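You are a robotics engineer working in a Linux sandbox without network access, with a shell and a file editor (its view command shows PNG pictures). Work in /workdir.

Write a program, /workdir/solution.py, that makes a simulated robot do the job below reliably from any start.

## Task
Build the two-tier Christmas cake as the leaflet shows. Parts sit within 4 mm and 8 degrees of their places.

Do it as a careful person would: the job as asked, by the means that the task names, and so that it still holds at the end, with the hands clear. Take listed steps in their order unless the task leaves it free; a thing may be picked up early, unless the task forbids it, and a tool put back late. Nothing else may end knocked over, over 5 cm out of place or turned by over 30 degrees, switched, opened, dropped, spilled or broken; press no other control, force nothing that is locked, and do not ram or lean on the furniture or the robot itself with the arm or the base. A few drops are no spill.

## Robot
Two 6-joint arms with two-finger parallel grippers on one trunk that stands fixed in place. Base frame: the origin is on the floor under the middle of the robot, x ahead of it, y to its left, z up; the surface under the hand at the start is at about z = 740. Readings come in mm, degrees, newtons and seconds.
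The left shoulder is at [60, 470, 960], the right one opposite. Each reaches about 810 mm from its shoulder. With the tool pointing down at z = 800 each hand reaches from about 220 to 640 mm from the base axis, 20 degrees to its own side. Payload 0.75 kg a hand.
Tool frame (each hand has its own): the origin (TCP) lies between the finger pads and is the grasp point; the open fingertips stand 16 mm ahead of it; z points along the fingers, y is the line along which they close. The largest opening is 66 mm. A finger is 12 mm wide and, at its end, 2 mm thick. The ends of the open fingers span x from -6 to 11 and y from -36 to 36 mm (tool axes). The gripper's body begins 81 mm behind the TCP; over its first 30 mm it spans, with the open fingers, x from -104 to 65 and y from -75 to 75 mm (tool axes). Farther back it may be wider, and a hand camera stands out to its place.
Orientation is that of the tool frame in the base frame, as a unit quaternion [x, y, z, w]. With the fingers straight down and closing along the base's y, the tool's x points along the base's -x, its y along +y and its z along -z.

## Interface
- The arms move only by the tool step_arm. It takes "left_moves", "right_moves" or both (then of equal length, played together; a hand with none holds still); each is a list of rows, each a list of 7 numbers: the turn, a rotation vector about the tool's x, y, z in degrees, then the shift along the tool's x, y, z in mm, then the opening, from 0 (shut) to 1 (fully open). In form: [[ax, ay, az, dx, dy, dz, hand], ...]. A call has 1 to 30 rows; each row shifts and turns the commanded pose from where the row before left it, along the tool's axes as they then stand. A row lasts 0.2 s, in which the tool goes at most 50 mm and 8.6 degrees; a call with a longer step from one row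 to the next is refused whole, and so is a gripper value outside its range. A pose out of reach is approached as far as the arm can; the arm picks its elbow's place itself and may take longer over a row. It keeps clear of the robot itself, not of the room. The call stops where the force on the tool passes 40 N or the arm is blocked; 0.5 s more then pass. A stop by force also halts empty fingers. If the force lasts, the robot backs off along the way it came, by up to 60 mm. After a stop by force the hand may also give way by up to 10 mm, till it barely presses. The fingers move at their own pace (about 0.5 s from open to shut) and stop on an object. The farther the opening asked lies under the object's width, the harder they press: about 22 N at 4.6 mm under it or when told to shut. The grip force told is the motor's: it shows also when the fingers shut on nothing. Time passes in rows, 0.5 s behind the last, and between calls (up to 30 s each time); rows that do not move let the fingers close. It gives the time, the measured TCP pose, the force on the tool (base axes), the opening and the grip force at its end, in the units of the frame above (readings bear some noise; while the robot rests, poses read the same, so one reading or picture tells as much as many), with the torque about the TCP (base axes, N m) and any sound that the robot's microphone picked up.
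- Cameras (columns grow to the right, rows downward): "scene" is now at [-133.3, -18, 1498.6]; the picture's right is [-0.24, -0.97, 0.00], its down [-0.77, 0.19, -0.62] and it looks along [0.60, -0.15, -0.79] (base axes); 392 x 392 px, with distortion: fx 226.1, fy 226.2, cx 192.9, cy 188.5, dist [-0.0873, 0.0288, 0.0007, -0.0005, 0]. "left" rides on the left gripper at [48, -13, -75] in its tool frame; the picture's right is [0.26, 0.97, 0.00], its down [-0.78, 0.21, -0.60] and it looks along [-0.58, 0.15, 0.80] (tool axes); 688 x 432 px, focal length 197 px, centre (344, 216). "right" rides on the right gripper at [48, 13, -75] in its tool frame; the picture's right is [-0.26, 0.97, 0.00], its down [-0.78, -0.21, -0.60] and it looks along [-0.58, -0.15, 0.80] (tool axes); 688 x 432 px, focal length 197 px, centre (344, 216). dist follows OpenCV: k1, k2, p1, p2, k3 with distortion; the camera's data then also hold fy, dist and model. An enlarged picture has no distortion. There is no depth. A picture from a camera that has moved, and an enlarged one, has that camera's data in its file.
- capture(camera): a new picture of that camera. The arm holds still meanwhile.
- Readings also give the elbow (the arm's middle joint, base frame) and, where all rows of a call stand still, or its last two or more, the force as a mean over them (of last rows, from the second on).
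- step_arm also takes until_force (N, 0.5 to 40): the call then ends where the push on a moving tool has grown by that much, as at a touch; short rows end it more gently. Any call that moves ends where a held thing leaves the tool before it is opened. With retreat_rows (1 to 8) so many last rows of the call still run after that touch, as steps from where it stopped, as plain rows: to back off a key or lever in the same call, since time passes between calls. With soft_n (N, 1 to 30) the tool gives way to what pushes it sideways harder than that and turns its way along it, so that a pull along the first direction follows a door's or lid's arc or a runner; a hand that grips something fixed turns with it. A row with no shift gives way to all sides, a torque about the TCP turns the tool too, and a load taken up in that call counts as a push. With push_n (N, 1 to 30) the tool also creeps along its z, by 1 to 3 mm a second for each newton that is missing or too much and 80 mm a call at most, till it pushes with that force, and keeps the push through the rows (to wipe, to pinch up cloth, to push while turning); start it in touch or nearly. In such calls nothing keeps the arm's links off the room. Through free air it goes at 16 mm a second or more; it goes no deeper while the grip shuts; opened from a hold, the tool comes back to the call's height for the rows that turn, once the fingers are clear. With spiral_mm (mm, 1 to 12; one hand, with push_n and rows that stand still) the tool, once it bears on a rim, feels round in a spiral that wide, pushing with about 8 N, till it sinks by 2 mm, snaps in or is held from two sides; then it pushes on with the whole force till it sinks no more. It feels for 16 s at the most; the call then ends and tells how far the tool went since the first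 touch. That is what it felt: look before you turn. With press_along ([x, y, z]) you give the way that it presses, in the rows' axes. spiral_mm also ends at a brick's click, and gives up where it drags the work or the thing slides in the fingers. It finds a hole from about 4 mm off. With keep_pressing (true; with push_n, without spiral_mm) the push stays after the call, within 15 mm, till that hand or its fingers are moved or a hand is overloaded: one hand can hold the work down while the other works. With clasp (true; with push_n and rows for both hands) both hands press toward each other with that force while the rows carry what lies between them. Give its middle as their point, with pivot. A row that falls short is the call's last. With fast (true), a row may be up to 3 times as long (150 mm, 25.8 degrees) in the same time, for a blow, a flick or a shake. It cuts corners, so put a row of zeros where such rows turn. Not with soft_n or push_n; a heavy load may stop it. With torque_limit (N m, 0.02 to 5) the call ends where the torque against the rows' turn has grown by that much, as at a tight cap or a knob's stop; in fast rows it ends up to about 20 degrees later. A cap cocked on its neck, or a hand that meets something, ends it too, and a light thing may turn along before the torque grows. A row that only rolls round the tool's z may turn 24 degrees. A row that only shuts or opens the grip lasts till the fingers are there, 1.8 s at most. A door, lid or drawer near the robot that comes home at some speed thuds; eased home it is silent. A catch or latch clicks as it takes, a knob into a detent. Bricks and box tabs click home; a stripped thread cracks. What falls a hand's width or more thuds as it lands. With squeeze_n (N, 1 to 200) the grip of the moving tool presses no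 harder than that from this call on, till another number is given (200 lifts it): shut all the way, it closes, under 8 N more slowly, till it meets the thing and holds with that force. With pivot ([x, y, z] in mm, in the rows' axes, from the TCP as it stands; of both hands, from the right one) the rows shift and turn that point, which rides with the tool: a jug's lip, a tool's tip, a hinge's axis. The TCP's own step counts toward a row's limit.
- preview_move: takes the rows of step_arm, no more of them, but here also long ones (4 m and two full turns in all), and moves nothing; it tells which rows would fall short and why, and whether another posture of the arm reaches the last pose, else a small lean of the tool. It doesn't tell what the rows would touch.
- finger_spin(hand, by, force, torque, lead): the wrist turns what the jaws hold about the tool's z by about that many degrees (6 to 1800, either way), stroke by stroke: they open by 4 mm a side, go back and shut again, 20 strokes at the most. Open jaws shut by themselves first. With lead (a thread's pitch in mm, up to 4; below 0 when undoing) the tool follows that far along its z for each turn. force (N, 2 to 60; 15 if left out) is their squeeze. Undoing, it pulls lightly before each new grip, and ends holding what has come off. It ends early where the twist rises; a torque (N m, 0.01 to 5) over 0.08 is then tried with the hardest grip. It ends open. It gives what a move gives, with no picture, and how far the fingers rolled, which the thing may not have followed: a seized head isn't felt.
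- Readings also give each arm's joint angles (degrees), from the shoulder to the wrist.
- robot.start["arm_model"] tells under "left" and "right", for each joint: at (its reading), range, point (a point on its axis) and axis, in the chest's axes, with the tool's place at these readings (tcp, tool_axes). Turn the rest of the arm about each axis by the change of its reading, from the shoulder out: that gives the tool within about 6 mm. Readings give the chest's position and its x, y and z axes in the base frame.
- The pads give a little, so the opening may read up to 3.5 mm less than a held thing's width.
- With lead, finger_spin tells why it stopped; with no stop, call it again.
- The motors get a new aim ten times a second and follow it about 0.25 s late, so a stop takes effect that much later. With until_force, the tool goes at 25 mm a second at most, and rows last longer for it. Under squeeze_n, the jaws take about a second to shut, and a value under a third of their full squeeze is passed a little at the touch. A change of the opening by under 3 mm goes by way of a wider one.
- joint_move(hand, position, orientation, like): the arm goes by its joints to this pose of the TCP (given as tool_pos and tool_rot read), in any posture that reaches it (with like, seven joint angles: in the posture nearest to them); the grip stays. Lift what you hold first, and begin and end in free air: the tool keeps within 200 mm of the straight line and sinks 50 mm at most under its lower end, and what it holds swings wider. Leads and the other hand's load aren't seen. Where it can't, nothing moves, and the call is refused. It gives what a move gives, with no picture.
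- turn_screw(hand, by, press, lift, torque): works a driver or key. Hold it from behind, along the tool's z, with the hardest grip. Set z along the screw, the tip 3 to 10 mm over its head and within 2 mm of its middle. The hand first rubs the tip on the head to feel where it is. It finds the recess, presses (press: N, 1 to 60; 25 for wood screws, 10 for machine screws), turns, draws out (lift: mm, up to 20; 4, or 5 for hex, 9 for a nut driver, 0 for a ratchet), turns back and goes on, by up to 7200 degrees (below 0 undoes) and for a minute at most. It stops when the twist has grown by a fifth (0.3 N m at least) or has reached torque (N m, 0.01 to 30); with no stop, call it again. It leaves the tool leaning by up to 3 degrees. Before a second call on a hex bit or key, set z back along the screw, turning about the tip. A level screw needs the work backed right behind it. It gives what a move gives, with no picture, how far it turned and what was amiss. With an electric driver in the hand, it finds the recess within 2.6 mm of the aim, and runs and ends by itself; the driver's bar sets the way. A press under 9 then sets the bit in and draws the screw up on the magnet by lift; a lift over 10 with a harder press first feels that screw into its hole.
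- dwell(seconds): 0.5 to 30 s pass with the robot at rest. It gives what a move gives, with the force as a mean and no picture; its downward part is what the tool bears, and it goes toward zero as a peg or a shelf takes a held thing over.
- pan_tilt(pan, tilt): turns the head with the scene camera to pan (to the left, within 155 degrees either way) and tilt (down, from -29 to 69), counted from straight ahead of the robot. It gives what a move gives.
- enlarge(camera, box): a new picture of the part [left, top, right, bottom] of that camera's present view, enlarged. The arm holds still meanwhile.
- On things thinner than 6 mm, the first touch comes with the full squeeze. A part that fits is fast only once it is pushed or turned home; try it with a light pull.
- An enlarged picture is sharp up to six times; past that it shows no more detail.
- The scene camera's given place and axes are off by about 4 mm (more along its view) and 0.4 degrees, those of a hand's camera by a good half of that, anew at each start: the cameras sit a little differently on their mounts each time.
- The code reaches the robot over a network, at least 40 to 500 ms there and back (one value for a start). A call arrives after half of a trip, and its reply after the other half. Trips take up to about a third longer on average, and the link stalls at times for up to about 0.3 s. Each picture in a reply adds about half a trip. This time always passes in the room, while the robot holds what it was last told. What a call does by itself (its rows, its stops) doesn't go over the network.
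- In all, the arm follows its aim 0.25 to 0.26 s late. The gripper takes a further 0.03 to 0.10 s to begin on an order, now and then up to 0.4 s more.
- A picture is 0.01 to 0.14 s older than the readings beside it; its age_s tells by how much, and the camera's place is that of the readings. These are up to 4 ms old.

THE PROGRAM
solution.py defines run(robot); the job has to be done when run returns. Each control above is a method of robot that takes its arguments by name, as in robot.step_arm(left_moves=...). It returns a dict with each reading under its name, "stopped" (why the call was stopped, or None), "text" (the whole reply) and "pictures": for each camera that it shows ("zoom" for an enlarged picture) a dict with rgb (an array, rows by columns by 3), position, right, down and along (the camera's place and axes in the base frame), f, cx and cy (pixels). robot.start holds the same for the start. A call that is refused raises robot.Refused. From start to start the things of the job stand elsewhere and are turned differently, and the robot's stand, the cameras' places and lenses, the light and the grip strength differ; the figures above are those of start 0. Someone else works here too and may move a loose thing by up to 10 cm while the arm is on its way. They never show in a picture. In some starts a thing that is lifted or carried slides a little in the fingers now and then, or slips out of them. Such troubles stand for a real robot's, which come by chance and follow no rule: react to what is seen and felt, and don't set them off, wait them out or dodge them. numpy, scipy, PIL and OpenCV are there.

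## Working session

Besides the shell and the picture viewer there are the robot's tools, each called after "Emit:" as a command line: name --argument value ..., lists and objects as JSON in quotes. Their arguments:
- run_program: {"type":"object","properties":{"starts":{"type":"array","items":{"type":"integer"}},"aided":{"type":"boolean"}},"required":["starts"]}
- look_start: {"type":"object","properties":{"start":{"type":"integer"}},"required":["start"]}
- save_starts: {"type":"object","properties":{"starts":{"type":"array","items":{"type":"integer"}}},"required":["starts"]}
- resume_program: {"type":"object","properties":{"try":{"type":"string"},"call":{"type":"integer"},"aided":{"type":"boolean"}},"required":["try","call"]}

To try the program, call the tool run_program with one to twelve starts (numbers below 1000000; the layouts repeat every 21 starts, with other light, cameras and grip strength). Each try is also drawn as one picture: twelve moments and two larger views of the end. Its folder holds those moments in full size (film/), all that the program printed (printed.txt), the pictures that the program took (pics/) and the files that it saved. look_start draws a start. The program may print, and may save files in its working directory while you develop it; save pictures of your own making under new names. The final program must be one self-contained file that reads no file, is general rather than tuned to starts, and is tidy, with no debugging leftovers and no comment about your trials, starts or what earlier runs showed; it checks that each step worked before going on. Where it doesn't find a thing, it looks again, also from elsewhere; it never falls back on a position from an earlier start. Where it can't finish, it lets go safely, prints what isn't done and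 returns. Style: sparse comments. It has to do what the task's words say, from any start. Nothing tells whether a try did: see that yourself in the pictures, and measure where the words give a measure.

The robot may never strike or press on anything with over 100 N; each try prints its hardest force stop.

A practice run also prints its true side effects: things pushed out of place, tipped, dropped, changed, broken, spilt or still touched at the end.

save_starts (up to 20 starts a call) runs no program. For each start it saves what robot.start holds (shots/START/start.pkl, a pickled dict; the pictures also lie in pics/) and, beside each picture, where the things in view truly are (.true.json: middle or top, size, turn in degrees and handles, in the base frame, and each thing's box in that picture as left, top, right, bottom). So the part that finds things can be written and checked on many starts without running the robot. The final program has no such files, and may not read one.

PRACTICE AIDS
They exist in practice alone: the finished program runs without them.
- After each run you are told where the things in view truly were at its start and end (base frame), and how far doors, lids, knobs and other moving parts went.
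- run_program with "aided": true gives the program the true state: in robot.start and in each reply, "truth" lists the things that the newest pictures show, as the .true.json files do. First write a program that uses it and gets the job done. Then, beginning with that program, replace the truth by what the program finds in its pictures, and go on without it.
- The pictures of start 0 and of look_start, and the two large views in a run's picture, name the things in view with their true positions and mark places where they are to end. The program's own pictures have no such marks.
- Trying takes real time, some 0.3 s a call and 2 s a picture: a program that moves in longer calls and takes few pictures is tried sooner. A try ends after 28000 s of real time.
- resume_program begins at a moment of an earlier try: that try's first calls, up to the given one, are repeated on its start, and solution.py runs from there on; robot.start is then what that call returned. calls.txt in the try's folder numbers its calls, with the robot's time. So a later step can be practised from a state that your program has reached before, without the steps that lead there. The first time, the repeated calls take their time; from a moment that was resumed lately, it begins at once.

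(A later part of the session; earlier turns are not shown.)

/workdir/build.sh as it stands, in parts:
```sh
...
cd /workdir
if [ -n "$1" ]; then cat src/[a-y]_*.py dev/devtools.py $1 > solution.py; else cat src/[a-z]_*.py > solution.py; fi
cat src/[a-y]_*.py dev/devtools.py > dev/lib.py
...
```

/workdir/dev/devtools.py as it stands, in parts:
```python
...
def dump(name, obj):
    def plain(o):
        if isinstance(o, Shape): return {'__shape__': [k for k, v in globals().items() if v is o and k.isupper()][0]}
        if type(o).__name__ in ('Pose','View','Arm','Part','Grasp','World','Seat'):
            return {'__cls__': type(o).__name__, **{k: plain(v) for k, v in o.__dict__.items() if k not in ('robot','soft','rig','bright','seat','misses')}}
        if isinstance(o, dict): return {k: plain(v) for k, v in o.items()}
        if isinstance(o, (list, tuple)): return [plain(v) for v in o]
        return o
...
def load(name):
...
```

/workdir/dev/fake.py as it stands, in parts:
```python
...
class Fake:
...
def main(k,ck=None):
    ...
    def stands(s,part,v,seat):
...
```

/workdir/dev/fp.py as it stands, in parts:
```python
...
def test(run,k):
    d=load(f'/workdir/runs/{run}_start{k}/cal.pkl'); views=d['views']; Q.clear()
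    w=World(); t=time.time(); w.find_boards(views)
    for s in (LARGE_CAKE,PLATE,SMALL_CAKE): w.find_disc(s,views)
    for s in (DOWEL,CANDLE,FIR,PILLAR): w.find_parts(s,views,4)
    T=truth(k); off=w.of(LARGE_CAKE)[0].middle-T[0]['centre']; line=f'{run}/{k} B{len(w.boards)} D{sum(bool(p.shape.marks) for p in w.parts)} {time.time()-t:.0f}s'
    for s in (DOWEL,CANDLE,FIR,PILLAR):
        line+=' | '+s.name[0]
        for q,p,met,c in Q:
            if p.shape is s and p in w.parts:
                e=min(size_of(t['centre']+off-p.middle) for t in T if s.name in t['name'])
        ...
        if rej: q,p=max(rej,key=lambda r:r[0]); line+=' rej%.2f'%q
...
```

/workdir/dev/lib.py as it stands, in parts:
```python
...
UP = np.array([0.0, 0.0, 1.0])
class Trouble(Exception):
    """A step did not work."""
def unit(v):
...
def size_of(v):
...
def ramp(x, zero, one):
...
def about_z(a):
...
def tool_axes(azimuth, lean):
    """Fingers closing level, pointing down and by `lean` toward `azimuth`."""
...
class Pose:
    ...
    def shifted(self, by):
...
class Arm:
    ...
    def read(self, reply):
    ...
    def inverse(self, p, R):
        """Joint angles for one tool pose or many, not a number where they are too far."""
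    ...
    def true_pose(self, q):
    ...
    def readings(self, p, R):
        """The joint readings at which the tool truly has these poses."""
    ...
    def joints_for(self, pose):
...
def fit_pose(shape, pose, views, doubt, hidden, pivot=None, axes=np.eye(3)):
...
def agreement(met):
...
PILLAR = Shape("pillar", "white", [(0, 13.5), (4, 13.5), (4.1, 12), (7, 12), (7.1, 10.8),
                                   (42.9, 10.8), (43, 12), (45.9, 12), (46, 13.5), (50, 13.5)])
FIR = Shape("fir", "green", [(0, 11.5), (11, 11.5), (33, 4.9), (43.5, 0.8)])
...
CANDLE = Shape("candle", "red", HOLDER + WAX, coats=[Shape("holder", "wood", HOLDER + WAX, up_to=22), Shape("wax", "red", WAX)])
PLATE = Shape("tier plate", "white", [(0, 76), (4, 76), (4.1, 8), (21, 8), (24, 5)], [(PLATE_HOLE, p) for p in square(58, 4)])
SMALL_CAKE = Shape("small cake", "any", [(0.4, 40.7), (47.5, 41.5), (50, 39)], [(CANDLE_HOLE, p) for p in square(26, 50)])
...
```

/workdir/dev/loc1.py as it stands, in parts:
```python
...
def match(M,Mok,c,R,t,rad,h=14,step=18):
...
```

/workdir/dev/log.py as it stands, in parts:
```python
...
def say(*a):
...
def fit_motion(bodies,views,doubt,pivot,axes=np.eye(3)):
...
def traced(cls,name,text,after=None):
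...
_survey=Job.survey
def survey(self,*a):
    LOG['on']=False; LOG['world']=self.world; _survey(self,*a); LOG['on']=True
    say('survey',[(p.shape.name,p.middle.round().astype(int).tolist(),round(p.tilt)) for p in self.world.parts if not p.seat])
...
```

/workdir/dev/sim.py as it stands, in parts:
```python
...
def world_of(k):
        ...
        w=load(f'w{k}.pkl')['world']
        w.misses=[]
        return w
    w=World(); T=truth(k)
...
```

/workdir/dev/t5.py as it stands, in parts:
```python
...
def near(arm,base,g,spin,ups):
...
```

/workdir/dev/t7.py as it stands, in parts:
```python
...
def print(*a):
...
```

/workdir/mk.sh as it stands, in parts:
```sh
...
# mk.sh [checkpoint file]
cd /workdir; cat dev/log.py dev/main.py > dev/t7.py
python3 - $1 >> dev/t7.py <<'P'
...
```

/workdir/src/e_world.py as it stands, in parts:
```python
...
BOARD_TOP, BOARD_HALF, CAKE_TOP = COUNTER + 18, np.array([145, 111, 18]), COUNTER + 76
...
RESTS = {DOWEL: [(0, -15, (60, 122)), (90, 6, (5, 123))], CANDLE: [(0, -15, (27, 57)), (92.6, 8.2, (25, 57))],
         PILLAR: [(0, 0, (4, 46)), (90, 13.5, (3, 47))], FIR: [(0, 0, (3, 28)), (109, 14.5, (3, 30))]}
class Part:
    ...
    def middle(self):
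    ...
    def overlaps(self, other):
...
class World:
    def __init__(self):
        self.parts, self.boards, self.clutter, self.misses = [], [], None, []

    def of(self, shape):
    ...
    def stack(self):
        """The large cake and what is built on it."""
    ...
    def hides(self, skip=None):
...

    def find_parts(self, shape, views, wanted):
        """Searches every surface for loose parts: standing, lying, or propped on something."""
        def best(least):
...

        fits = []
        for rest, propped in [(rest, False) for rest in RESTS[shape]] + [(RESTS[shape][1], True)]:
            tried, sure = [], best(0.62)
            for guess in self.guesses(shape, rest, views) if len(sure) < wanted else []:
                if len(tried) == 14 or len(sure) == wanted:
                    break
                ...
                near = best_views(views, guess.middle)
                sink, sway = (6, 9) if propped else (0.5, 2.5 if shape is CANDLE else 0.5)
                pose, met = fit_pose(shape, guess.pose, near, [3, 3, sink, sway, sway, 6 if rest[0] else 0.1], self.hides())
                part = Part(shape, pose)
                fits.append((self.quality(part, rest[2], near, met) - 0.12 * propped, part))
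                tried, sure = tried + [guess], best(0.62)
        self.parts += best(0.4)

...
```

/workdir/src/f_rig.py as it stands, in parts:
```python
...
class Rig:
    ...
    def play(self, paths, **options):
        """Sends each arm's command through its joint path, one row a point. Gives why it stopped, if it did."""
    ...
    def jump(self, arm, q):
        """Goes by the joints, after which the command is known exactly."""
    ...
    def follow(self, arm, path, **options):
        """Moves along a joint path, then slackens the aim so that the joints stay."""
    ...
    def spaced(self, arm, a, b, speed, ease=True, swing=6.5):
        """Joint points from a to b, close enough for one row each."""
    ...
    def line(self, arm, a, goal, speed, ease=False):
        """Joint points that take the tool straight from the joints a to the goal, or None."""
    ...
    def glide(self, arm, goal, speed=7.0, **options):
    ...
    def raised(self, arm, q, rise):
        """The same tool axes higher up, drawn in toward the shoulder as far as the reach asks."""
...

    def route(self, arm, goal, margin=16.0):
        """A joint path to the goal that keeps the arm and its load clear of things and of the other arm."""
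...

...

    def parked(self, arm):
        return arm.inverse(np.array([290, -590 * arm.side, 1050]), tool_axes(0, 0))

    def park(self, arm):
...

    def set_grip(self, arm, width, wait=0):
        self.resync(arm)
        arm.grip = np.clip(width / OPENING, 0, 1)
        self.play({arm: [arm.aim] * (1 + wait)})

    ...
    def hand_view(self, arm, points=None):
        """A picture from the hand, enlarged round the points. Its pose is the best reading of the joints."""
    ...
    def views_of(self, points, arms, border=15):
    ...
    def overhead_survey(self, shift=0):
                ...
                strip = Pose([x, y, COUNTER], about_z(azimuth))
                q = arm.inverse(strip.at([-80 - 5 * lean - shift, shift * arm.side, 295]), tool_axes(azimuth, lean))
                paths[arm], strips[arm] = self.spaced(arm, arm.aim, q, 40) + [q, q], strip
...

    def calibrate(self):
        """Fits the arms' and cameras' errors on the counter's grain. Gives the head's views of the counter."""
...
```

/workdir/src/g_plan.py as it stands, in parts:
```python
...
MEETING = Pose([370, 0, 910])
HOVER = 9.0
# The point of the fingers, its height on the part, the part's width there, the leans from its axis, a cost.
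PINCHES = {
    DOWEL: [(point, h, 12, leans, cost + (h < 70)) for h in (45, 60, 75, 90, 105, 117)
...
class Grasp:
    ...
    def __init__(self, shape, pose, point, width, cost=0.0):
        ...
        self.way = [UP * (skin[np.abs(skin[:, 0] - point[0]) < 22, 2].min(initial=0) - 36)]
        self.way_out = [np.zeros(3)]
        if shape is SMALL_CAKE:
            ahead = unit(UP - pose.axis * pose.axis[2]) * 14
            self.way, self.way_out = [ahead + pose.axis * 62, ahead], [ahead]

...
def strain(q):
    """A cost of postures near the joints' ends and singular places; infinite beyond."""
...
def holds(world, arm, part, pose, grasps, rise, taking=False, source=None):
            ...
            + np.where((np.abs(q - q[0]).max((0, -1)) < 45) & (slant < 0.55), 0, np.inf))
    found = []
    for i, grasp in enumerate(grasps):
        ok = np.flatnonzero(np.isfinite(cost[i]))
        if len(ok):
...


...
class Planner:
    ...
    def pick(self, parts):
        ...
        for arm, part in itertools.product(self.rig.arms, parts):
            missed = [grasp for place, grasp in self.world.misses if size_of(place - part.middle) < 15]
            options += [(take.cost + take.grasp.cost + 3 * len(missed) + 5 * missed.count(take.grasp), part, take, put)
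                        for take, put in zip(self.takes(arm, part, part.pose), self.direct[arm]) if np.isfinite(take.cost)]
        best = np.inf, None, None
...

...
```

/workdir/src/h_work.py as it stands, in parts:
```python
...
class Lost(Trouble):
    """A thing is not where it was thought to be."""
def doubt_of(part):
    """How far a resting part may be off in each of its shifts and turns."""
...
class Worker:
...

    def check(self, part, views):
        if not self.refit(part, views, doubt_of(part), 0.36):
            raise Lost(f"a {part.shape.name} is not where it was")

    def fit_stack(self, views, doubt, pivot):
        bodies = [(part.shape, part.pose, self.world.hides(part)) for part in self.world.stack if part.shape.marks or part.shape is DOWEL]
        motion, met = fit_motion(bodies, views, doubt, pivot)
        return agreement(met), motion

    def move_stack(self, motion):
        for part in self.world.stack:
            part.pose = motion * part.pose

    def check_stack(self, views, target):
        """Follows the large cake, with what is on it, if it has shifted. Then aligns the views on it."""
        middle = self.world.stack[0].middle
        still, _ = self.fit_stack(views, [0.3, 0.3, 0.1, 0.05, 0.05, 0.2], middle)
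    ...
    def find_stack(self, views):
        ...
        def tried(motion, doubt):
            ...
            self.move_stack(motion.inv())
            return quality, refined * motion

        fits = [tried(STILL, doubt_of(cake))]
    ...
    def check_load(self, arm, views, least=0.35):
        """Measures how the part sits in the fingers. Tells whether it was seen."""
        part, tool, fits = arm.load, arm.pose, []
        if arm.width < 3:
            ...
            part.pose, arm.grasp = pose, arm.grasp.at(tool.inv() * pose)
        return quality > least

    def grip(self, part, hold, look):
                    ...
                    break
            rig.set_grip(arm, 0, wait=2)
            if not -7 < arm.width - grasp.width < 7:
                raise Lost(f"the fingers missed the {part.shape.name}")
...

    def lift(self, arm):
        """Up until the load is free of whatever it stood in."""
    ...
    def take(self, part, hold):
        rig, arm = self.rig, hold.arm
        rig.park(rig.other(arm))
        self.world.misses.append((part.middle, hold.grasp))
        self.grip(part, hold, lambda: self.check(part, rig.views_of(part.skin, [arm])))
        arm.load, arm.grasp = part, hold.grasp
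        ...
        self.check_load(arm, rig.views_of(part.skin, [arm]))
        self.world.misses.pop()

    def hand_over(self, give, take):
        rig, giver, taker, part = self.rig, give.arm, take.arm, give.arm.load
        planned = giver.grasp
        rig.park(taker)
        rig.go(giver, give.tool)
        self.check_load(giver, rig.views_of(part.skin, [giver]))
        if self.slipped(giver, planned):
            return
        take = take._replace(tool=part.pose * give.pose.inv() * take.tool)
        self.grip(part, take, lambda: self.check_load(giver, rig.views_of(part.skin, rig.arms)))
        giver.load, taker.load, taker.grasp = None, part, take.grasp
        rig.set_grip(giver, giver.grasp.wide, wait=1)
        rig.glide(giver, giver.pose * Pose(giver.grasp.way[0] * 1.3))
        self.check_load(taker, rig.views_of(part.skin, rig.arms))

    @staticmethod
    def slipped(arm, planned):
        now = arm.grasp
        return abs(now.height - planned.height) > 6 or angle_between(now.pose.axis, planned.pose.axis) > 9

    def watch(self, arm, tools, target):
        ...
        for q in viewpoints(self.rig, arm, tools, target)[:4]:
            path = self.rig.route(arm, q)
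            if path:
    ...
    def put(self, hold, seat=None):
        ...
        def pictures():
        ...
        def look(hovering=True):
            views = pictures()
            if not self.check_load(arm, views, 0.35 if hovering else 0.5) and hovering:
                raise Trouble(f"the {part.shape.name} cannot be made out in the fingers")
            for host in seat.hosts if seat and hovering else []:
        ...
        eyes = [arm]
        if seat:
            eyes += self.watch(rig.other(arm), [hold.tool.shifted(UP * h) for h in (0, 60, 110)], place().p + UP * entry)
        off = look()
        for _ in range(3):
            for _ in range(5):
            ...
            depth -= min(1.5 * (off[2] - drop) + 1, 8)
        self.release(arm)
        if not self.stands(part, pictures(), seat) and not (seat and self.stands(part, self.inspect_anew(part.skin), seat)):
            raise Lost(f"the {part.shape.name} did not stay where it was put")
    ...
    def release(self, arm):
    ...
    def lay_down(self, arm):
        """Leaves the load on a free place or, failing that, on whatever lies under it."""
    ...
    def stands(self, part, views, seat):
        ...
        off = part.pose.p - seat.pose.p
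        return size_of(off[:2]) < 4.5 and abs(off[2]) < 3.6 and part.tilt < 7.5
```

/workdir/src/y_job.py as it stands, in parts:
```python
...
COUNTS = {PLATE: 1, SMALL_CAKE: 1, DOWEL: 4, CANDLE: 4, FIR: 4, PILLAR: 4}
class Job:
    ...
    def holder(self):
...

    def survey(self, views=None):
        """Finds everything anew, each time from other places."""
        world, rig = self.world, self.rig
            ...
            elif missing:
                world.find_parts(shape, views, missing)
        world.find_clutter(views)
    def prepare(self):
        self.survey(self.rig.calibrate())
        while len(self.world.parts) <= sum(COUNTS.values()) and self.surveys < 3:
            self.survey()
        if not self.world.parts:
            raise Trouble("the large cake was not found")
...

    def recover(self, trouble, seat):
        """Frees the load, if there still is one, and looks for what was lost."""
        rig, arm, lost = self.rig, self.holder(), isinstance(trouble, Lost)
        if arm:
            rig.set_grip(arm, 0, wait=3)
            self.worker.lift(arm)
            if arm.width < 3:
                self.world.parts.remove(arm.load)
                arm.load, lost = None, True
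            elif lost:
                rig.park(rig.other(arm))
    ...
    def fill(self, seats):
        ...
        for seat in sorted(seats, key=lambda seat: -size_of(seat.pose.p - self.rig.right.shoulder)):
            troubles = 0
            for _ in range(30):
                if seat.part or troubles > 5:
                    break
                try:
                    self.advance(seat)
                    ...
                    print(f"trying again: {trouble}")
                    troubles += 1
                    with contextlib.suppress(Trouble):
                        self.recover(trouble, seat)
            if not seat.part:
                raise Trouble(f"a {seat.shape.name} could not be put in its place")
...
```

```bash
cd /workdir; sed -n '/\[ 951\]/,/\[1047\]/p' runs/020_start8/log.txt | grep -v "st .*\['.'\] " | cut -c1-150 | sed 's/  */ /g' | head -40; cd dev; python3 tier.py 020_start21 | cut -c1-22,60-150 | awk '/put SEAT/{print; n=0; next} {n++; if(n==1||/set_grip/)print}' | head -24
```

```text
[ 951] glide right miss [-1.3 0.1 -1.6] force [ 0.7 1.1 -1.5] q2 49 q4 67
[ 951] st 442 ['r', 'l', 's'] d [-0.1 -0.3 -0. ] yaw -0.1 met [0.88 0.76 0.79]
[ 951] st 443 ['r', 'l', 's'] d [ 0. -0.5 -0.1] yaw -0.3 met [0.81 0.77 0.81]
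[ 951] fit 447 fir (held) [ 614.4 -173.6 873.5] d [-0. -0.2 -0.5] rot [-0.2 -0.3 -0. ] tilt 0.2 met [0.56 0.74 0.9 ]
[ 951] release right
[ 956] set_grip right 20 -> 19.6
[ 958] st 448 ['r', 'l', 's'] d [ 0.1 -0.3 -0. ] yaw -0.1 met [0.81 0.68 0.8 ]
[ 958] st 449 ['r', 'l', 's'] d [ 0.2 -0.6 -0.1] yaw -0.3 met [0.82 0.7 0.82]
[ 958] fit 453 fir [ 614.5 -173.7 871.3] d [ 1.2 0.2 -2.7] rot [-0.9 0.2 -0. ] tilt 1.0 met [0.82 0.62 0.91]
[ 958] stands True fir off [0.3 0. 1.3] tilt 1.0
[ 958] CHECKPOINT 673 seated 11
[ 958] take fir tilt 0 right h21 lean50 az70 c0.3 at [476. 112. 758.]
[ 973] set_grip right 30 -> 29.8
[ 979] fit 454 fir [474.8 113. 758.3] d [-1.5 1.1 0.1] rot [-0. 0. 0.] tilt 0.2 met [0.96 0.92]
[ 981] glide right miss [-0.4 -3. -2. ] force [ 0. -0.1 -2.2] q2 68 q4 22
[ 982] glide right miss [-1.2 -1.7 -1.7] force [-0.2 1.1 -1. ] q2 68 q4 22
[ 985] glide right miss [-2.2 -0. 1.9] force [-0.4 0.3 -0.4] q2 54 q4 24
[ 985] fit 455 fir [474.6 113. 758.3] d [-0.2 0. -0. ] rot [0. 0. 0.] tilt 0.2 met [0.92 0.43]
[ 987] glide right miss [ 0.3 -3. -0.9] force [ 0.2 0.2 -1. ] q2 54 q4 25
[ 987] fit 456 fir [474.5 113. 758.3] d [-0.1 -0. -0. ] rot [-0. -0. -0.] tilt 0.2 met [0.86 0.45]
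[ 989] glide right miss [ 0.1 -1.6 -0.3] force [ 0.5 -0.2 -1.4] q2 54 q4 24
[ 989] fit 457 fir [474.8 113. 758.3] d [ 0.4 -0. -0. ] rot [-0. -0. -0.] tilt 0.2 met [0.91 0.55]
[ 991] set_grip right 0 -> 19.7
[ 993] fit 458 fir (held) [473.2 109.4 785.6] d [-0.8 -1.1 -1. ] rot [-1.2 0.9 -0. ] tilt 1.4 met [0.91 0.48]
[ 993] put SEAT right h22 lean51 az99 c3.9 at [ 606. -256. 870.]
[1012] watch 1
[1012] st 459 ['r', 'l', 's'] d [ 0.3 0.9 -0. ] yaw -0.1 met [0.71 0.66 0.57]
[1012] st 460 ['r', 'l', 's'] d [-0.1 2.6 -0.1] yaw 0.8 met [0.74 0.63 0.65]
[1012] fit 464 fir (held) [ 607.6 -254.2 897.3] d [-0.4 1.6 -0.7] rot [1.3 0.5 0. ] tilt 1.2 met [0.57 nan 0.35]
[1012] fit 465 fir (held) [ 605.9 -247.4 898.5] d [-2.1 8.4 0.5] rot [32. 5.9 0.8] tilt 32.3 met [0.83 nan 1. ]
[1012] fit 466 dowel [ 606.8 -255.7 756.2] d [ 0.3 -0.2 -0. ] rot [0. 0. 0.] tilt 0.2 met [ 1. nan nan]
[1012] put SEAT right h22 lean19 az-55 c11.0 at [ 606. -256. 873.]
[1047] watch 1
[ 864] put SEAT right  870.]
   [ 887] [-0.1  0.4] 
[ 954] put SEAT left h870.]
   [ 976] [-0.5  0.5] 
   [ 998] [-0.8  0.7] ] set_grip
[1082] put SEAT right  870.]
   [1108] [-1.3  1.2] 
[1161] put SEAT left h870.]
   [1176] [-1.   0.8] 
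[1315] put SEAT right 870.]
   [1342] [-0.3 -0.5] 
[1405] put SEAT right 904.]
   [1418] [-1.   1.2] 
[1474] put SEAT right 904.]
   [1488] [-0.9  1.6] 
[1536] put SEAT right 904.]
   [1549] [0.7 1.1] [ 
[1609] put SEAT right 904.]
   [1626] [-0.4  2.5] 
```

```bash
cd /workdir/dev; cat > ms.py <<'P'
import re,glob,sys,collections,numpy as np
D=collections.defaultdict(list)
for f in glob.glob(f'../runs/{sys.argv[1]}_start*/log.txt'):
    mode=''; L=open(f).read().split('\n')
    for i,l in enumerate(L):
        m=re.match(r'\[ *\d+\] (take|put SEAT|put rest|hand_over|upset)',l)
        if m: mode=m.group(1)
        m=re.search(r'fit (\d+) ([a-z ]+?)( \(held\))? \[.*met \[(.*)\]',l)
        if m:
            met=np.array([float(x) for x in m.group(4).split()])
            kind='held' if m.group(3) else 'stands' if 'stands' in L[i+1] else 'take' if mode=='take' else None
            if kind=='held' and '(held)' in L[i-1]: continue
            if kind and np.isfinite(met).any(): D[m.group(2),kind].append((np.nanmean(met),met[0]))
            elif kind: D[m.group(2),kind].append((np.nan,np.nan))
np.set_printoptions(precision=2,suppress=True)
for k,v in sorted(D.items()):
    v=np.array(v); print(k,len(v),'unseen',np.isnan(v[:,0]).sum(),'mean',np.nanpercentile(v[:,0],[0,2,10,50]),'own',np.nanpercentile(v[:,1],[0,2,10,50]))
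P
python3 ms.py 020
```

```text
('candle', 'held') 77 unseen 0 mean [0.72 0.75 0.82 0.87] own [0.7  0.73 0.76 0.86]
('candle', 'stands') 28 unseen 0 mean [0.75 0.79 0.85 0.91] own [0.53 0.65 0.81 0.94]
('candle', 'take') 35 unseen 0 mean [0.55 0.65 0.73 0.87] own [0.82 0.83 0.84 0.88]
('dowel', 'held') 304 unseen 0 mean [0.55 0.65 0.77 0.87] own [0.48 0.54 0.73 0.89]
('dowel', 'stands') 47 unseen 0 mean [0.7  0.72 0.77 0.89] own [0.42 0.51 0.72 0.91]
('dowel', 'take') 143 unseen 1 mean [0.32 0.5  0.63 0.77] own [0.56 0.66 0.72 0.88]
('fir', 'held') 204 unseen 0 mean [0.28 0.43 0.69 0.86] own [0.46 0.54 0.69 0.89]
('fir', 'stands') 45 unseen 0 mean [0.75 0.77 0.79 0.91] own [0.43 0.45 0.84 0.94]
('fir', 'take') 125 unseen 0 mean [0.4  0.52 0.65 0.82] own [0.57 0.62 0.67 0.88]
('pillar', 'held') 290 unseen 4 mean [0.18 0.26 0.44 0.66] own [0.18 0.26 0.37 0.57]
('pillar', 'stands') 48 unseen 0 mean [0.31 0.37 0.39 0.53] own [0.25 0.3  0.39 0.55]
('pillar', 'take') 184 unseen 16 mean [0.28 0.48 0.54 0.74] own [0.04 0.1  0.53 0.66]
('small cake', 'held') 43 unseen 0 mean [0.76 0.77 0.84 0.89] own [0.74 0.82 0.86 0.91]
('small cake', 'stands') 7 unseen 0 mean [0.79 0.79 0.8  0.86] own [0.77 0.77 0.79 0.84]
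('small cake', 'take') 21 unseen 0 mean [0.47 0.52 0.67 0.79] own [0.79 0.79 0.83 0.9 ]
('tier plate', 'held') 47 unseen 0 mean [0.55 0.55 0.62 0.81] own [0.35 0.36 0.69 0.9 ]
('tier plate', 'stands') 7 unseen 0 mean [0.82 0.82 0.83 0.85] own [0.85 0.86 0.9  0.95]
('tier plate', 'take') 24 unseen 0 mean [0.44 0.47 0.89 0.91] own [0.41 0.44 0.91 0.95]
```

```bash
cd /workdir && python3 - <<'P'
def edit(p,*pairs):
    s=open(p).read()
    for a,b in pairs:
        assert s.count(a)==1,(p,a,s.count(a))
        s=s.replace(a,b)
    open(p,'w').write(s)
def between(p,a,b,new):
    s=open(p).read(); i=s.index(a); j=s.index(b,i); open(p,'w').write(s[:i]+new+s[j:])

edit('src/e_world.py',
('''        self.parts, self.boards, self.clutter, self.misses = [], [], None, []
''','''        self.parts, self.boards, self.clutter = [], [], None
        self.misses, self.phantoms = [], []  # Tool poses that failed; parts that a closer look did not bear out.
'''),
('def find_parts(self, shape, views, wanted):','def find_parts(self, shape, views, wanted, least):'),
('''        for rest, propped in [(rest, False) for rest in RESTS[shape]] + [(RESTS[shape][1], True)]:
''','''        standing, lying = RESTS[shape]
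        for rest, tries, handicap, sink, sway in ((standing, 45, 0, 0.5, 2.5 if shape is CANDLE else 0.5),
                                                  (lying, 25, 0.08, 0.5, 0.5), (lying, 14, 0.16, 6, 9)):
'''),
('if len(tried) == 14 or','if len(tried) == tries or'),
('''                sink, sway = (6, 9) if propped else (0.5, 2.5 if shape is CANDLE else 0.5)
''',''),
('''                fits.append((self.quality(part, rest[2], near, met) - 0.12 * propped, part))
''','''                refuted = sum(other.shape is shape and part.overlaps(other) for other in self.phantoms)
                fits.append((self.quality(part, rest[2], near, met) - handicap - 0.15 * refuted, part))
'''),
('self.parts += best(0.4)','self.parts += best(least)'))

edit('src/g_plan.py',
('''        self.way_out = [np.zeros(3)]
''','''        self.way_out = [np.zeros(3)]
        self.squeeze = CONE_SQUEEZE if shape is FIR and self.height > 16 else 200
'''),
('''HOVER = 9.0
''','''HOVER = 9.0
CONE_SQUEEZE = 4  # A hard grip squeezes a cone out of the fingers.
'''),
('''    found = []
    for i, grasp in enumerate(grasps):
''','''    for miss in world.misses:
        cost += (size_of(p - miss.p) < 30) * (3 + 5 * (R[..., 2] @ miss.axis > 0.93))
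    found = []
    for i, grasp in enumerate(grasps):
'''),
('''            missed = [grasp for place, grasp in self.world.misses if size_of(place - part.middle) < 15]
            options += [(take.cost + take.grasp.cost + 3 * len(missed) + 5 * missed.count(take.grasp), part, take, put)
''','''            options += [(take.cost + take.grasp.cost, part, take, put)
'''))

between('src/f_rig.py','    def route(self, arm, goal','    def parked(self, arm):','''    def clearance(self, arm):
        """A function of joint angles that gives how far the arm and its load are from things and from the other arm."""
        other = self.other(arm)
        tree = cKDTree(other.body(other.q))

        def room(q):
            body = arm.body(q)
            return min(self.world.room(body, arm.load).min(), tree.query(body, distance_upper_bound=60)[0].min() * 0.6)

        return room

    def way_out(self, arm, q):
        """Joint angles with room all round that a short straight move from q leads to; q itself if it has room."""
        room, pose = self.clearance(arm), arm.true_pose(q)
        here = room(q)
        options = [(20 * ramp(here, 22, 0), q)]
        sideways = [(0, 0), *itertools.product((15, 35), range(0, 360, 45))]
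        for rise, (far, azimuth) in itertools.product((10, 25, 45, 70), sideways) if here < 17 else []:
            shift = about_z(azimuth) @ [far, 0, rise]
            path = arm.readings(pose.p + np.outer([0.15, 0.3, 0.5, 0.75, 1], shift), pose.R)
            if np.abs(path - q).max() < 45 and np.isfinite(strain(path[-1])):
                rooms = np.array([room(step) for step in path])
                cost = 20 * ramp(rooms[-1], 22, 0) + size_of(shift) * (0.02 + 0.3 * np.mean(ramp(rooms, 10, 0) ** 2))
                options.append((cost + strain(path[-1]) / 4 + 30 * (rooms.min() < min(here - 1.5, 8)), path[-1]))
        return min(options, key=lambda option: option[0])[1]

    def route(self, arm, start, goal, margin=20.0):
        """A joint path that keeps the arm and its load clear by the margin; the less that is, the slower."""
        room, level = self.clearance(arm), arm.load is not None and arm.load.shape.radius > 30
        ends = [(arm.true_pose(q).p, room(q) - 2) for q in (start, goal)]
        speed = margin * (0.9 if level else 1.3 if arm.load else 1.7)

        @functools.cache
        def leg(a, b):
            a, b = np.array(a), np.array(b)
            path = self.line(arm, a, arm.true_pose(b), speed, True) if level else self.spaced(arm, a, b, speed)
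            for q in path or []:
                tool = arm.true_pose(q).p
                if room(q) < min(margin, *(clear + 0.25 * size_of(tool - place) for place, clear in ends)):
                    return None
            return path

        rises = (0, 40, 80, 130, 200)
        first, last = ([q if not rise else self.raised(arm, q, rise) for rise in rises] for q in (start, goal))
        inner = arm.inverse(np.array([370, -250 * arm.side, 1080]), tool_axes(35 * arm.side, 15))
        for via in [[]] if level else [[], [inner], [self.parked(arm)]]:
            for i, j in sorted(itertools.product(range(len(rises)), repeat=2), key=sum):
                if first[i] is not None and last[j] is not None:
                    stops = [start] + [first[i]] * (i > 0) + via + [last[j]] * (j > 0) + [goal]
                    legs = [leg(tuple(a), tuple(b)) for a, b in zip(stops, stops[1:])]
                    if all(legs):
                        return sum(legs, [])
        return None

    def go(self, arm, goal):
        """Goes to a tool pose or to joint angles; slowly and straight where things are near."""
        q = arm.joints_for(goal) if isinstance(goal, Pose) else goal
        if q is None:
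            raise Trouble(f"the {arm.name} arm cannot reach a place")
        start, end = self.way_out(arm, arm.q), self.way_out(arm, q)
        path = next(filter(None, (self.route(arm, start, end, margin) for margin in (20, 13, 8))), None)
        if path is None:
            raise Trouble(f"no free way for the {arm.name} arm")
        leaving = self.line(arm, arm.q, arm.true_pose(start), 8) if start is not arm.q else None
        self.follow(arm, (leaving or []) + path)
        if np.abs(arm.q - end).max() > 12:
            self.jump(arm, end)
        if end is not q:
            self.hand_view(arm)
            self.glide(arm, arm.true_pose(q), 6)

''')
edit('src/f_rig.py',
('''    def set_grip(self, arm, width, wait=0):''','''    def set_grip(self, arm, width, wait=0, **options):'''),
('''        self.play({arm: [arm.aim] * (1 + wait)})''','''        self.play({arm: [arm.aim] * (1 + wait)}, **options)'''),
('-80 - 5 * lean - shift, shift * arm.side, 295]','-80 - 5 * lean - shift, shift * arm.side, 300]'))

between('src/h_work.py','    def check(self, part, views):','    def move_stack','''    def check(self, part, views):
        """Measures a part about to be taken. It is forgotten if the views, the hand's above all, speak against it."""
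        pose, met = fit_pose(part.shape, part.pose, views, doubt_of(part), self.world.hides(part))
        if met[0] < 0.33 or np.isnan(met[0]) and met[1] < 0.25:
            self.world.parts.remove(part)
            self.world.phantoms.append(part)
            raise Lost(f"a {part.shape.name} is not where it was")
        if agreement(met) > 0.36:
            part.pose = pose

    def fit_stack(self, views, doubt, pivot, parts=None):
        bodies = [(part.shape, part.pose, self.world.hides(part)) for part in parts or self.world.stack if part.shape is not PILLAR]
        motion, met = fit_motion(bodies, views, doubt, pivot)
        return agreement(met), motion

''')
edit('src/h_work.py',
('''    def move_stack(self, motion):
        for part in self.world.stack:''','''    def move_stack(self, motion, parts=None):
        for part in parts or self.world.stack:'''),
('''in the fingers. Tells whether it was seen."""
        part, tool''','''in the fingers. Gives how well it was seen."""
        part, tool'''),
('        return quality > least\n','        return quality\n'),
('            rig.set_grip(arm, 0, wait=2)\n','            rig.set_grip(arm, 0, wait=2 if grasp.squeeze > 20 else 9, squeeze_n=grasp.squeeze)\n'),
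('self.world.misses.append((part.middle, hold.grasp))','self.world.misses.append(hold.tool)'),
('path = self.rig.route(arm, q)','path = self.rig.route(arm, arm.q, q)'),
('''            if not self.check_load(arm, views, 0.35 if hovering else 0.5) and hovering:
''','''            if self.check_load(arm, views, 0.35 if hovering else 0.5) < (0.22 if part.shape is PILLAR else 0.35) and hovering:
'''),
('''        rig.park(rig.other(arm))
        rig.go(arm, hold.tool.shifted(UP * (entry''','''        rig.park(rig.other(arm))
        self.world.misses.append(hold.tool)
        rig.go(arm, hold.tool.shifted(UP * (entry'''),
('''        self.release(arm)
        if not self.stands(part, pictures(), seat)''','''        if seat and part.shape is CANDLE and all(other.seat or other is part for other in self.world.parts):
            self.centre_tier(arm, eyes[1:])
        self.release(arm)
        if not self.stands(part, pictures(), seat)'''),
('''        if seat:
            part.seat, seat.part = seat, part

''','''        self.world.misses.pop()
        if seat:
            part.seat, seat.part = seat, part

    def centre_tier(self, arm, eyes):
        """The dowels have some play: draws the upper tier, by a part seated in it, over the large cake's middle."""
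        cake, (plate,), (small,) = self.world.stack[0], self.world.of(PLATE), self.world.of(SMALL_CAKE)
        tier = [part for part in self.world.stack if part.pose.p[2] > CAKE_TOP + PILLAR.length / 2]
        for tries_left in range(4, -1, -1):
            views = self.rig.views_of(np.concatenate([cake.skin, small.skin]), eyes, 6)
            for parts in ([cake], tier):
                quality, motion = self.fit_stack(views, [2, 2, 0.3, 0.05, 0.05, 0.5], cake.middle, parts)
                if quality < 0.55:
                    return
                self.move_stack(motion, parts)
            off = ((plate.pose.p + small.pose.p) / 2 - cake.pose.p) * [1, 1, 0]
            if size_of(off) < 1.5 or not tries_left:
                return
            self.rig.glide(arm, arm.pose.shifted(-unit(off) * min(size_of(off), 3)), 3)

'''),
('size_of(off[:2]) < 4.5 and abs(off[2]) < 3.6','size_of(off[:2]) < 7 and abs(off[2]) < 3.8'))

edit('src/y_job.py',
('''    def survey(self, views=None):
        """Finds everything anew, each time from other places."""''','''    def survey(self, views=None, least=0.42):
        """Finds everything anew, each time from other places. A part must be seen at `least` so well."""'''),
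('world.find_parts(shape, views, missing)','world.find_parts(shape, views, missing, least)'),
('''        self.survey(self.rig.calibrate())
        while len(self.world.parts) <= sum(COUNTS.values()) and self.surveys < 3:
            self.survey()
''','''        self.survey(self.rig.calibrate(), 0.55)
        while len(self.world.parts) <= sum(COUNTS.values()) and self.surveys < 3:
            self.survey(least=0.5)
'''),
('''    def recover(self, trouble, seat):
        """Frees the load, if there still is one, and looks for what was lost."""
        rig, arm, lost = self.rig, self.holder(), isinstance(trouble, Lost)
        if arm:
            rig.set_grip(arm, 0, wait=3)
            self.worker.lift(arm)
            if arm.width < 3:
                self.world.parts.remove(arm.load)
                arm.load, lost = None, True
''','''    def recover(self, trouble, seat, again):
        """Frees the load, if there still is one, and looks for what was lost. If it fails `again`, it is set down."""
        rig, arm, lost = self.rig, self.holder(), isinstance(trouble, Lost)
        if arm:
            rig.set_grip(arm, 0, wait=9)
            self.worker.lift(arm)
            if arm.width < 3:
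                self.world.parts.remove(arm.load)
                arm.load, lost = None, True
            elif again:
                self.worker.lay_down(arm)
                lost = True
'''),
('''            troubles = 0
            for _ in range(30):
                if seat.part or troubles > 5:
                    break
''','''            troubles, loaded = 0, 0
            for _ in range(40):
                if seat.part or troubles > 8:
                    break
'''),
('''                    troubles += 1
                    with contextlib.suppress(Trouble):
                        self.recover(trouble, seat)
''','''                    troubles, loaded = troubles + 1, loaded + 1 if self.holder() else 0
                    with contextlib.suppress(Trouble):
                        self.recover(trouble, seat, loaded > 2)
'''))
edit('dev/main.py',('def survey(self,*a):','def survey(self,*a,**k):'),('_survey(self,*a);','_survey(self,*a,**k);'))
edit('dev/fp.py',('w.find_parts(s,views,4)','w.find_parts(s,views,4,.5)'))
edit('dev/sim.py',('        w.misses=[]\n','        w.misses=[]; w.phantoms=[]\n'))
edit('dev/devtools.py',("'seat','misses')","'seat','misses','phantoms')"))
P
cat >> dev/log.py <<'P'
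traced(Worker,'centre_tier',lambda s,*a:'',lambda s,r,*a:str([(p.pose.p-s.world.stack[0].pose.p)[:2].round(1) for p in s.world.stack[1:] if p.shape.marks]))
_route=Rig.route
def route(self,arm,a,b,margin=20.0):
    r=_route(self,arm,a,b,margin)
    if r and margin<20: say('  narrow route',arm.name,margin)
    return r
Rig.route=route
P
./mk.sh; cd dev; (python3 fp.py 020 6,12,20,25,3,18; timeout 300 python3 fake.py 9,15 ) > /tmp/a 2>&1 & (python3 fk2.py 9 ../runs/020_start9/ck_0743.pkl;  timeout 400 python3 fake.py 8,11,2 ) > /tmp/b 2>&1; wait; cat /tmp/a /tmp/b | cut -c1-220 | uniq -c
```

```text
      1 Traceback (most recent call last):
      1   File "/workdir/dev/fp.py", line 28, in <module>
      1     for k in sys.argv[2].split(','): w,views=test(sys.argv[1],int(k))
      1                                              ~~~~^^^^^^^^^^^^^^^^^^^^
      1   File "/workdir/dev/fp.py", line 14, in test
      1     for s in (DOWEL,CANDLE,FIR,PILLAR): w.find_parts(s,views,4)
      1                                         ~~~~~~~~~~~~^^^^^^^^^^^
      1 TypeError: World.find_parts() missing 1 required positional argument: 'least'
      1 the cake is built
      1 9 calls 324 pics 450 t 1182 cpu 48
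      1 the cake is built
      1 15 calls 331 pics 468 t 1205 cpu 54
      1 the cake is built
      1 9 calls 136 pics 189 t 474 cpu 23
      1 the cake is built
      1 8 calls 371 pics 498 t 1318 cpu 54
      1 the cake is built
      1 11 calls 369 pics 485 t 1333 cpu 54
      1 the cake is built
      1 2 calls 362 pics 498 t 1308 cpu 50Traceback (most recent call last):
  File "<stdin>", line 243, in <module>
  File "<stdin>", line 4, in edit
AssertionError: ('dev/main.py', 'def survey(self,*a):', 0)
```

```bash
cd /workdir; ls; wc -l src/*.py dev/*.py; cat mk.sh build.sh lg.sh
```

```text
__pycache__
build.sh
dev
lg.sh
mk.sh
pics
runs
sheet0.py
shots
solution.py
src
start0
   325 src/a_core.py
    94 src/b_calib.py
   159 src/d_shapes.py
   259 src/e_world.py
   308 src/f_rig.py
   268 src/g_plan.py
   309 src/h_work.py
   156 src/y_job.py
    10 src/z_main.py
    39 dev/ba0.py
    42 dev/ba1.py
     9 dev/cc.py
    16 dev/cl.py
    15 dev/cl2.py
    18 dev/cov.py
    40 dev/devtools.py
    25 dev/dim.py
    13 dev/f0.py
    80 dev/fake.py
    12 dev/fb.py
    19 dev/fg.py
    16 dev/fk2.py
    13 dev/fk3.py
     4 dev/flt.py
    29 dev/fp.py
    18 dev/fq.py
    11 dev/fr.py
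    19 dev/gs.py
    18 dev/hl.py
    36 dev/kin0.py
  1918 dev/lib.py
    27 dev/loc0.py
    58 dev/loc1.py
    67 dev/log.py
    16 dev/m.py
    36 dev/main.py
    17 dev/ms.py
    20 dev/pn.py
    12 dev/pr.py
    22 dev/pr2.py
    17 dev/pr3.py
    15 dev/r10.py
    27 dev/res.py
    17 dev/rs.py
    55 dev/sim.py
     8 dev/sv.py
    25 dev/t1.py
    29 dev/t2.py
    25 dev/t3.py
    30 dev/t4.py
    66 dev/t5.py
     4 dev/t6.py
   104 dev/t7.py
    21 dev/t8.py
     4 dev/t9.py
    14 dev/tier.py
     7 dev/tr.py
     7 dev/v12.py
     8 dev/v13.py
     5 dev/v14.py
     7 dev/v15.py
    20 dev/v16.py
    10 dev/v17.py
     9 dev/v18.py
    17 dev/v19.py
     7 dev/v20.py
    18 dev/v21.py
    10 dev/v9.py
    24 dev/vf.py
  5183 total
#!/bin/bash
# mk.sh [checkpoint file]
cd /workdir; cat dev/log.py dev/main.py > dev/t7.py
python3 - $1 >> dev/t7.py <<'P'
import sys,zlib,base64,pickle,json
if len(sys.argv)>1:
    s=pickle.load(open('/workdir/shots/0/start.pkl','rb'))
    print('STATE=(%r,%r)'%(base64.b64encode(zlib.compress(open(sys.argv[1],'rb').read())).decode(),json.loads(json.dumps({k:s[k] for k in('arm_model','chest position')}))))
else: print('STATE=None')
P
./build.sh dev/t7.py; python3 -c "import solution"
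#!/bin/bash
# build.sh [dev script]: with a script, a development build
cd /workdir
if [ -n "$1" ]; then cat src/[a-y]_*.py dev/devtools.py $1 > solution.py; else cat src/[a-z]_*.py > solution.py; fi
cat src/[a-y]_*.py dev/devtools.py > dev/lib.py
python3 -m py_compile solution.py
#!/bin/bash
# lg.sh run start pattern before after
grep -m ${6:-1} -B $4 -A $5 -- "$3" /workdir/runs/$1_start$2/log.txt | cut -c1-165 | sed 's/  */ /g'
```

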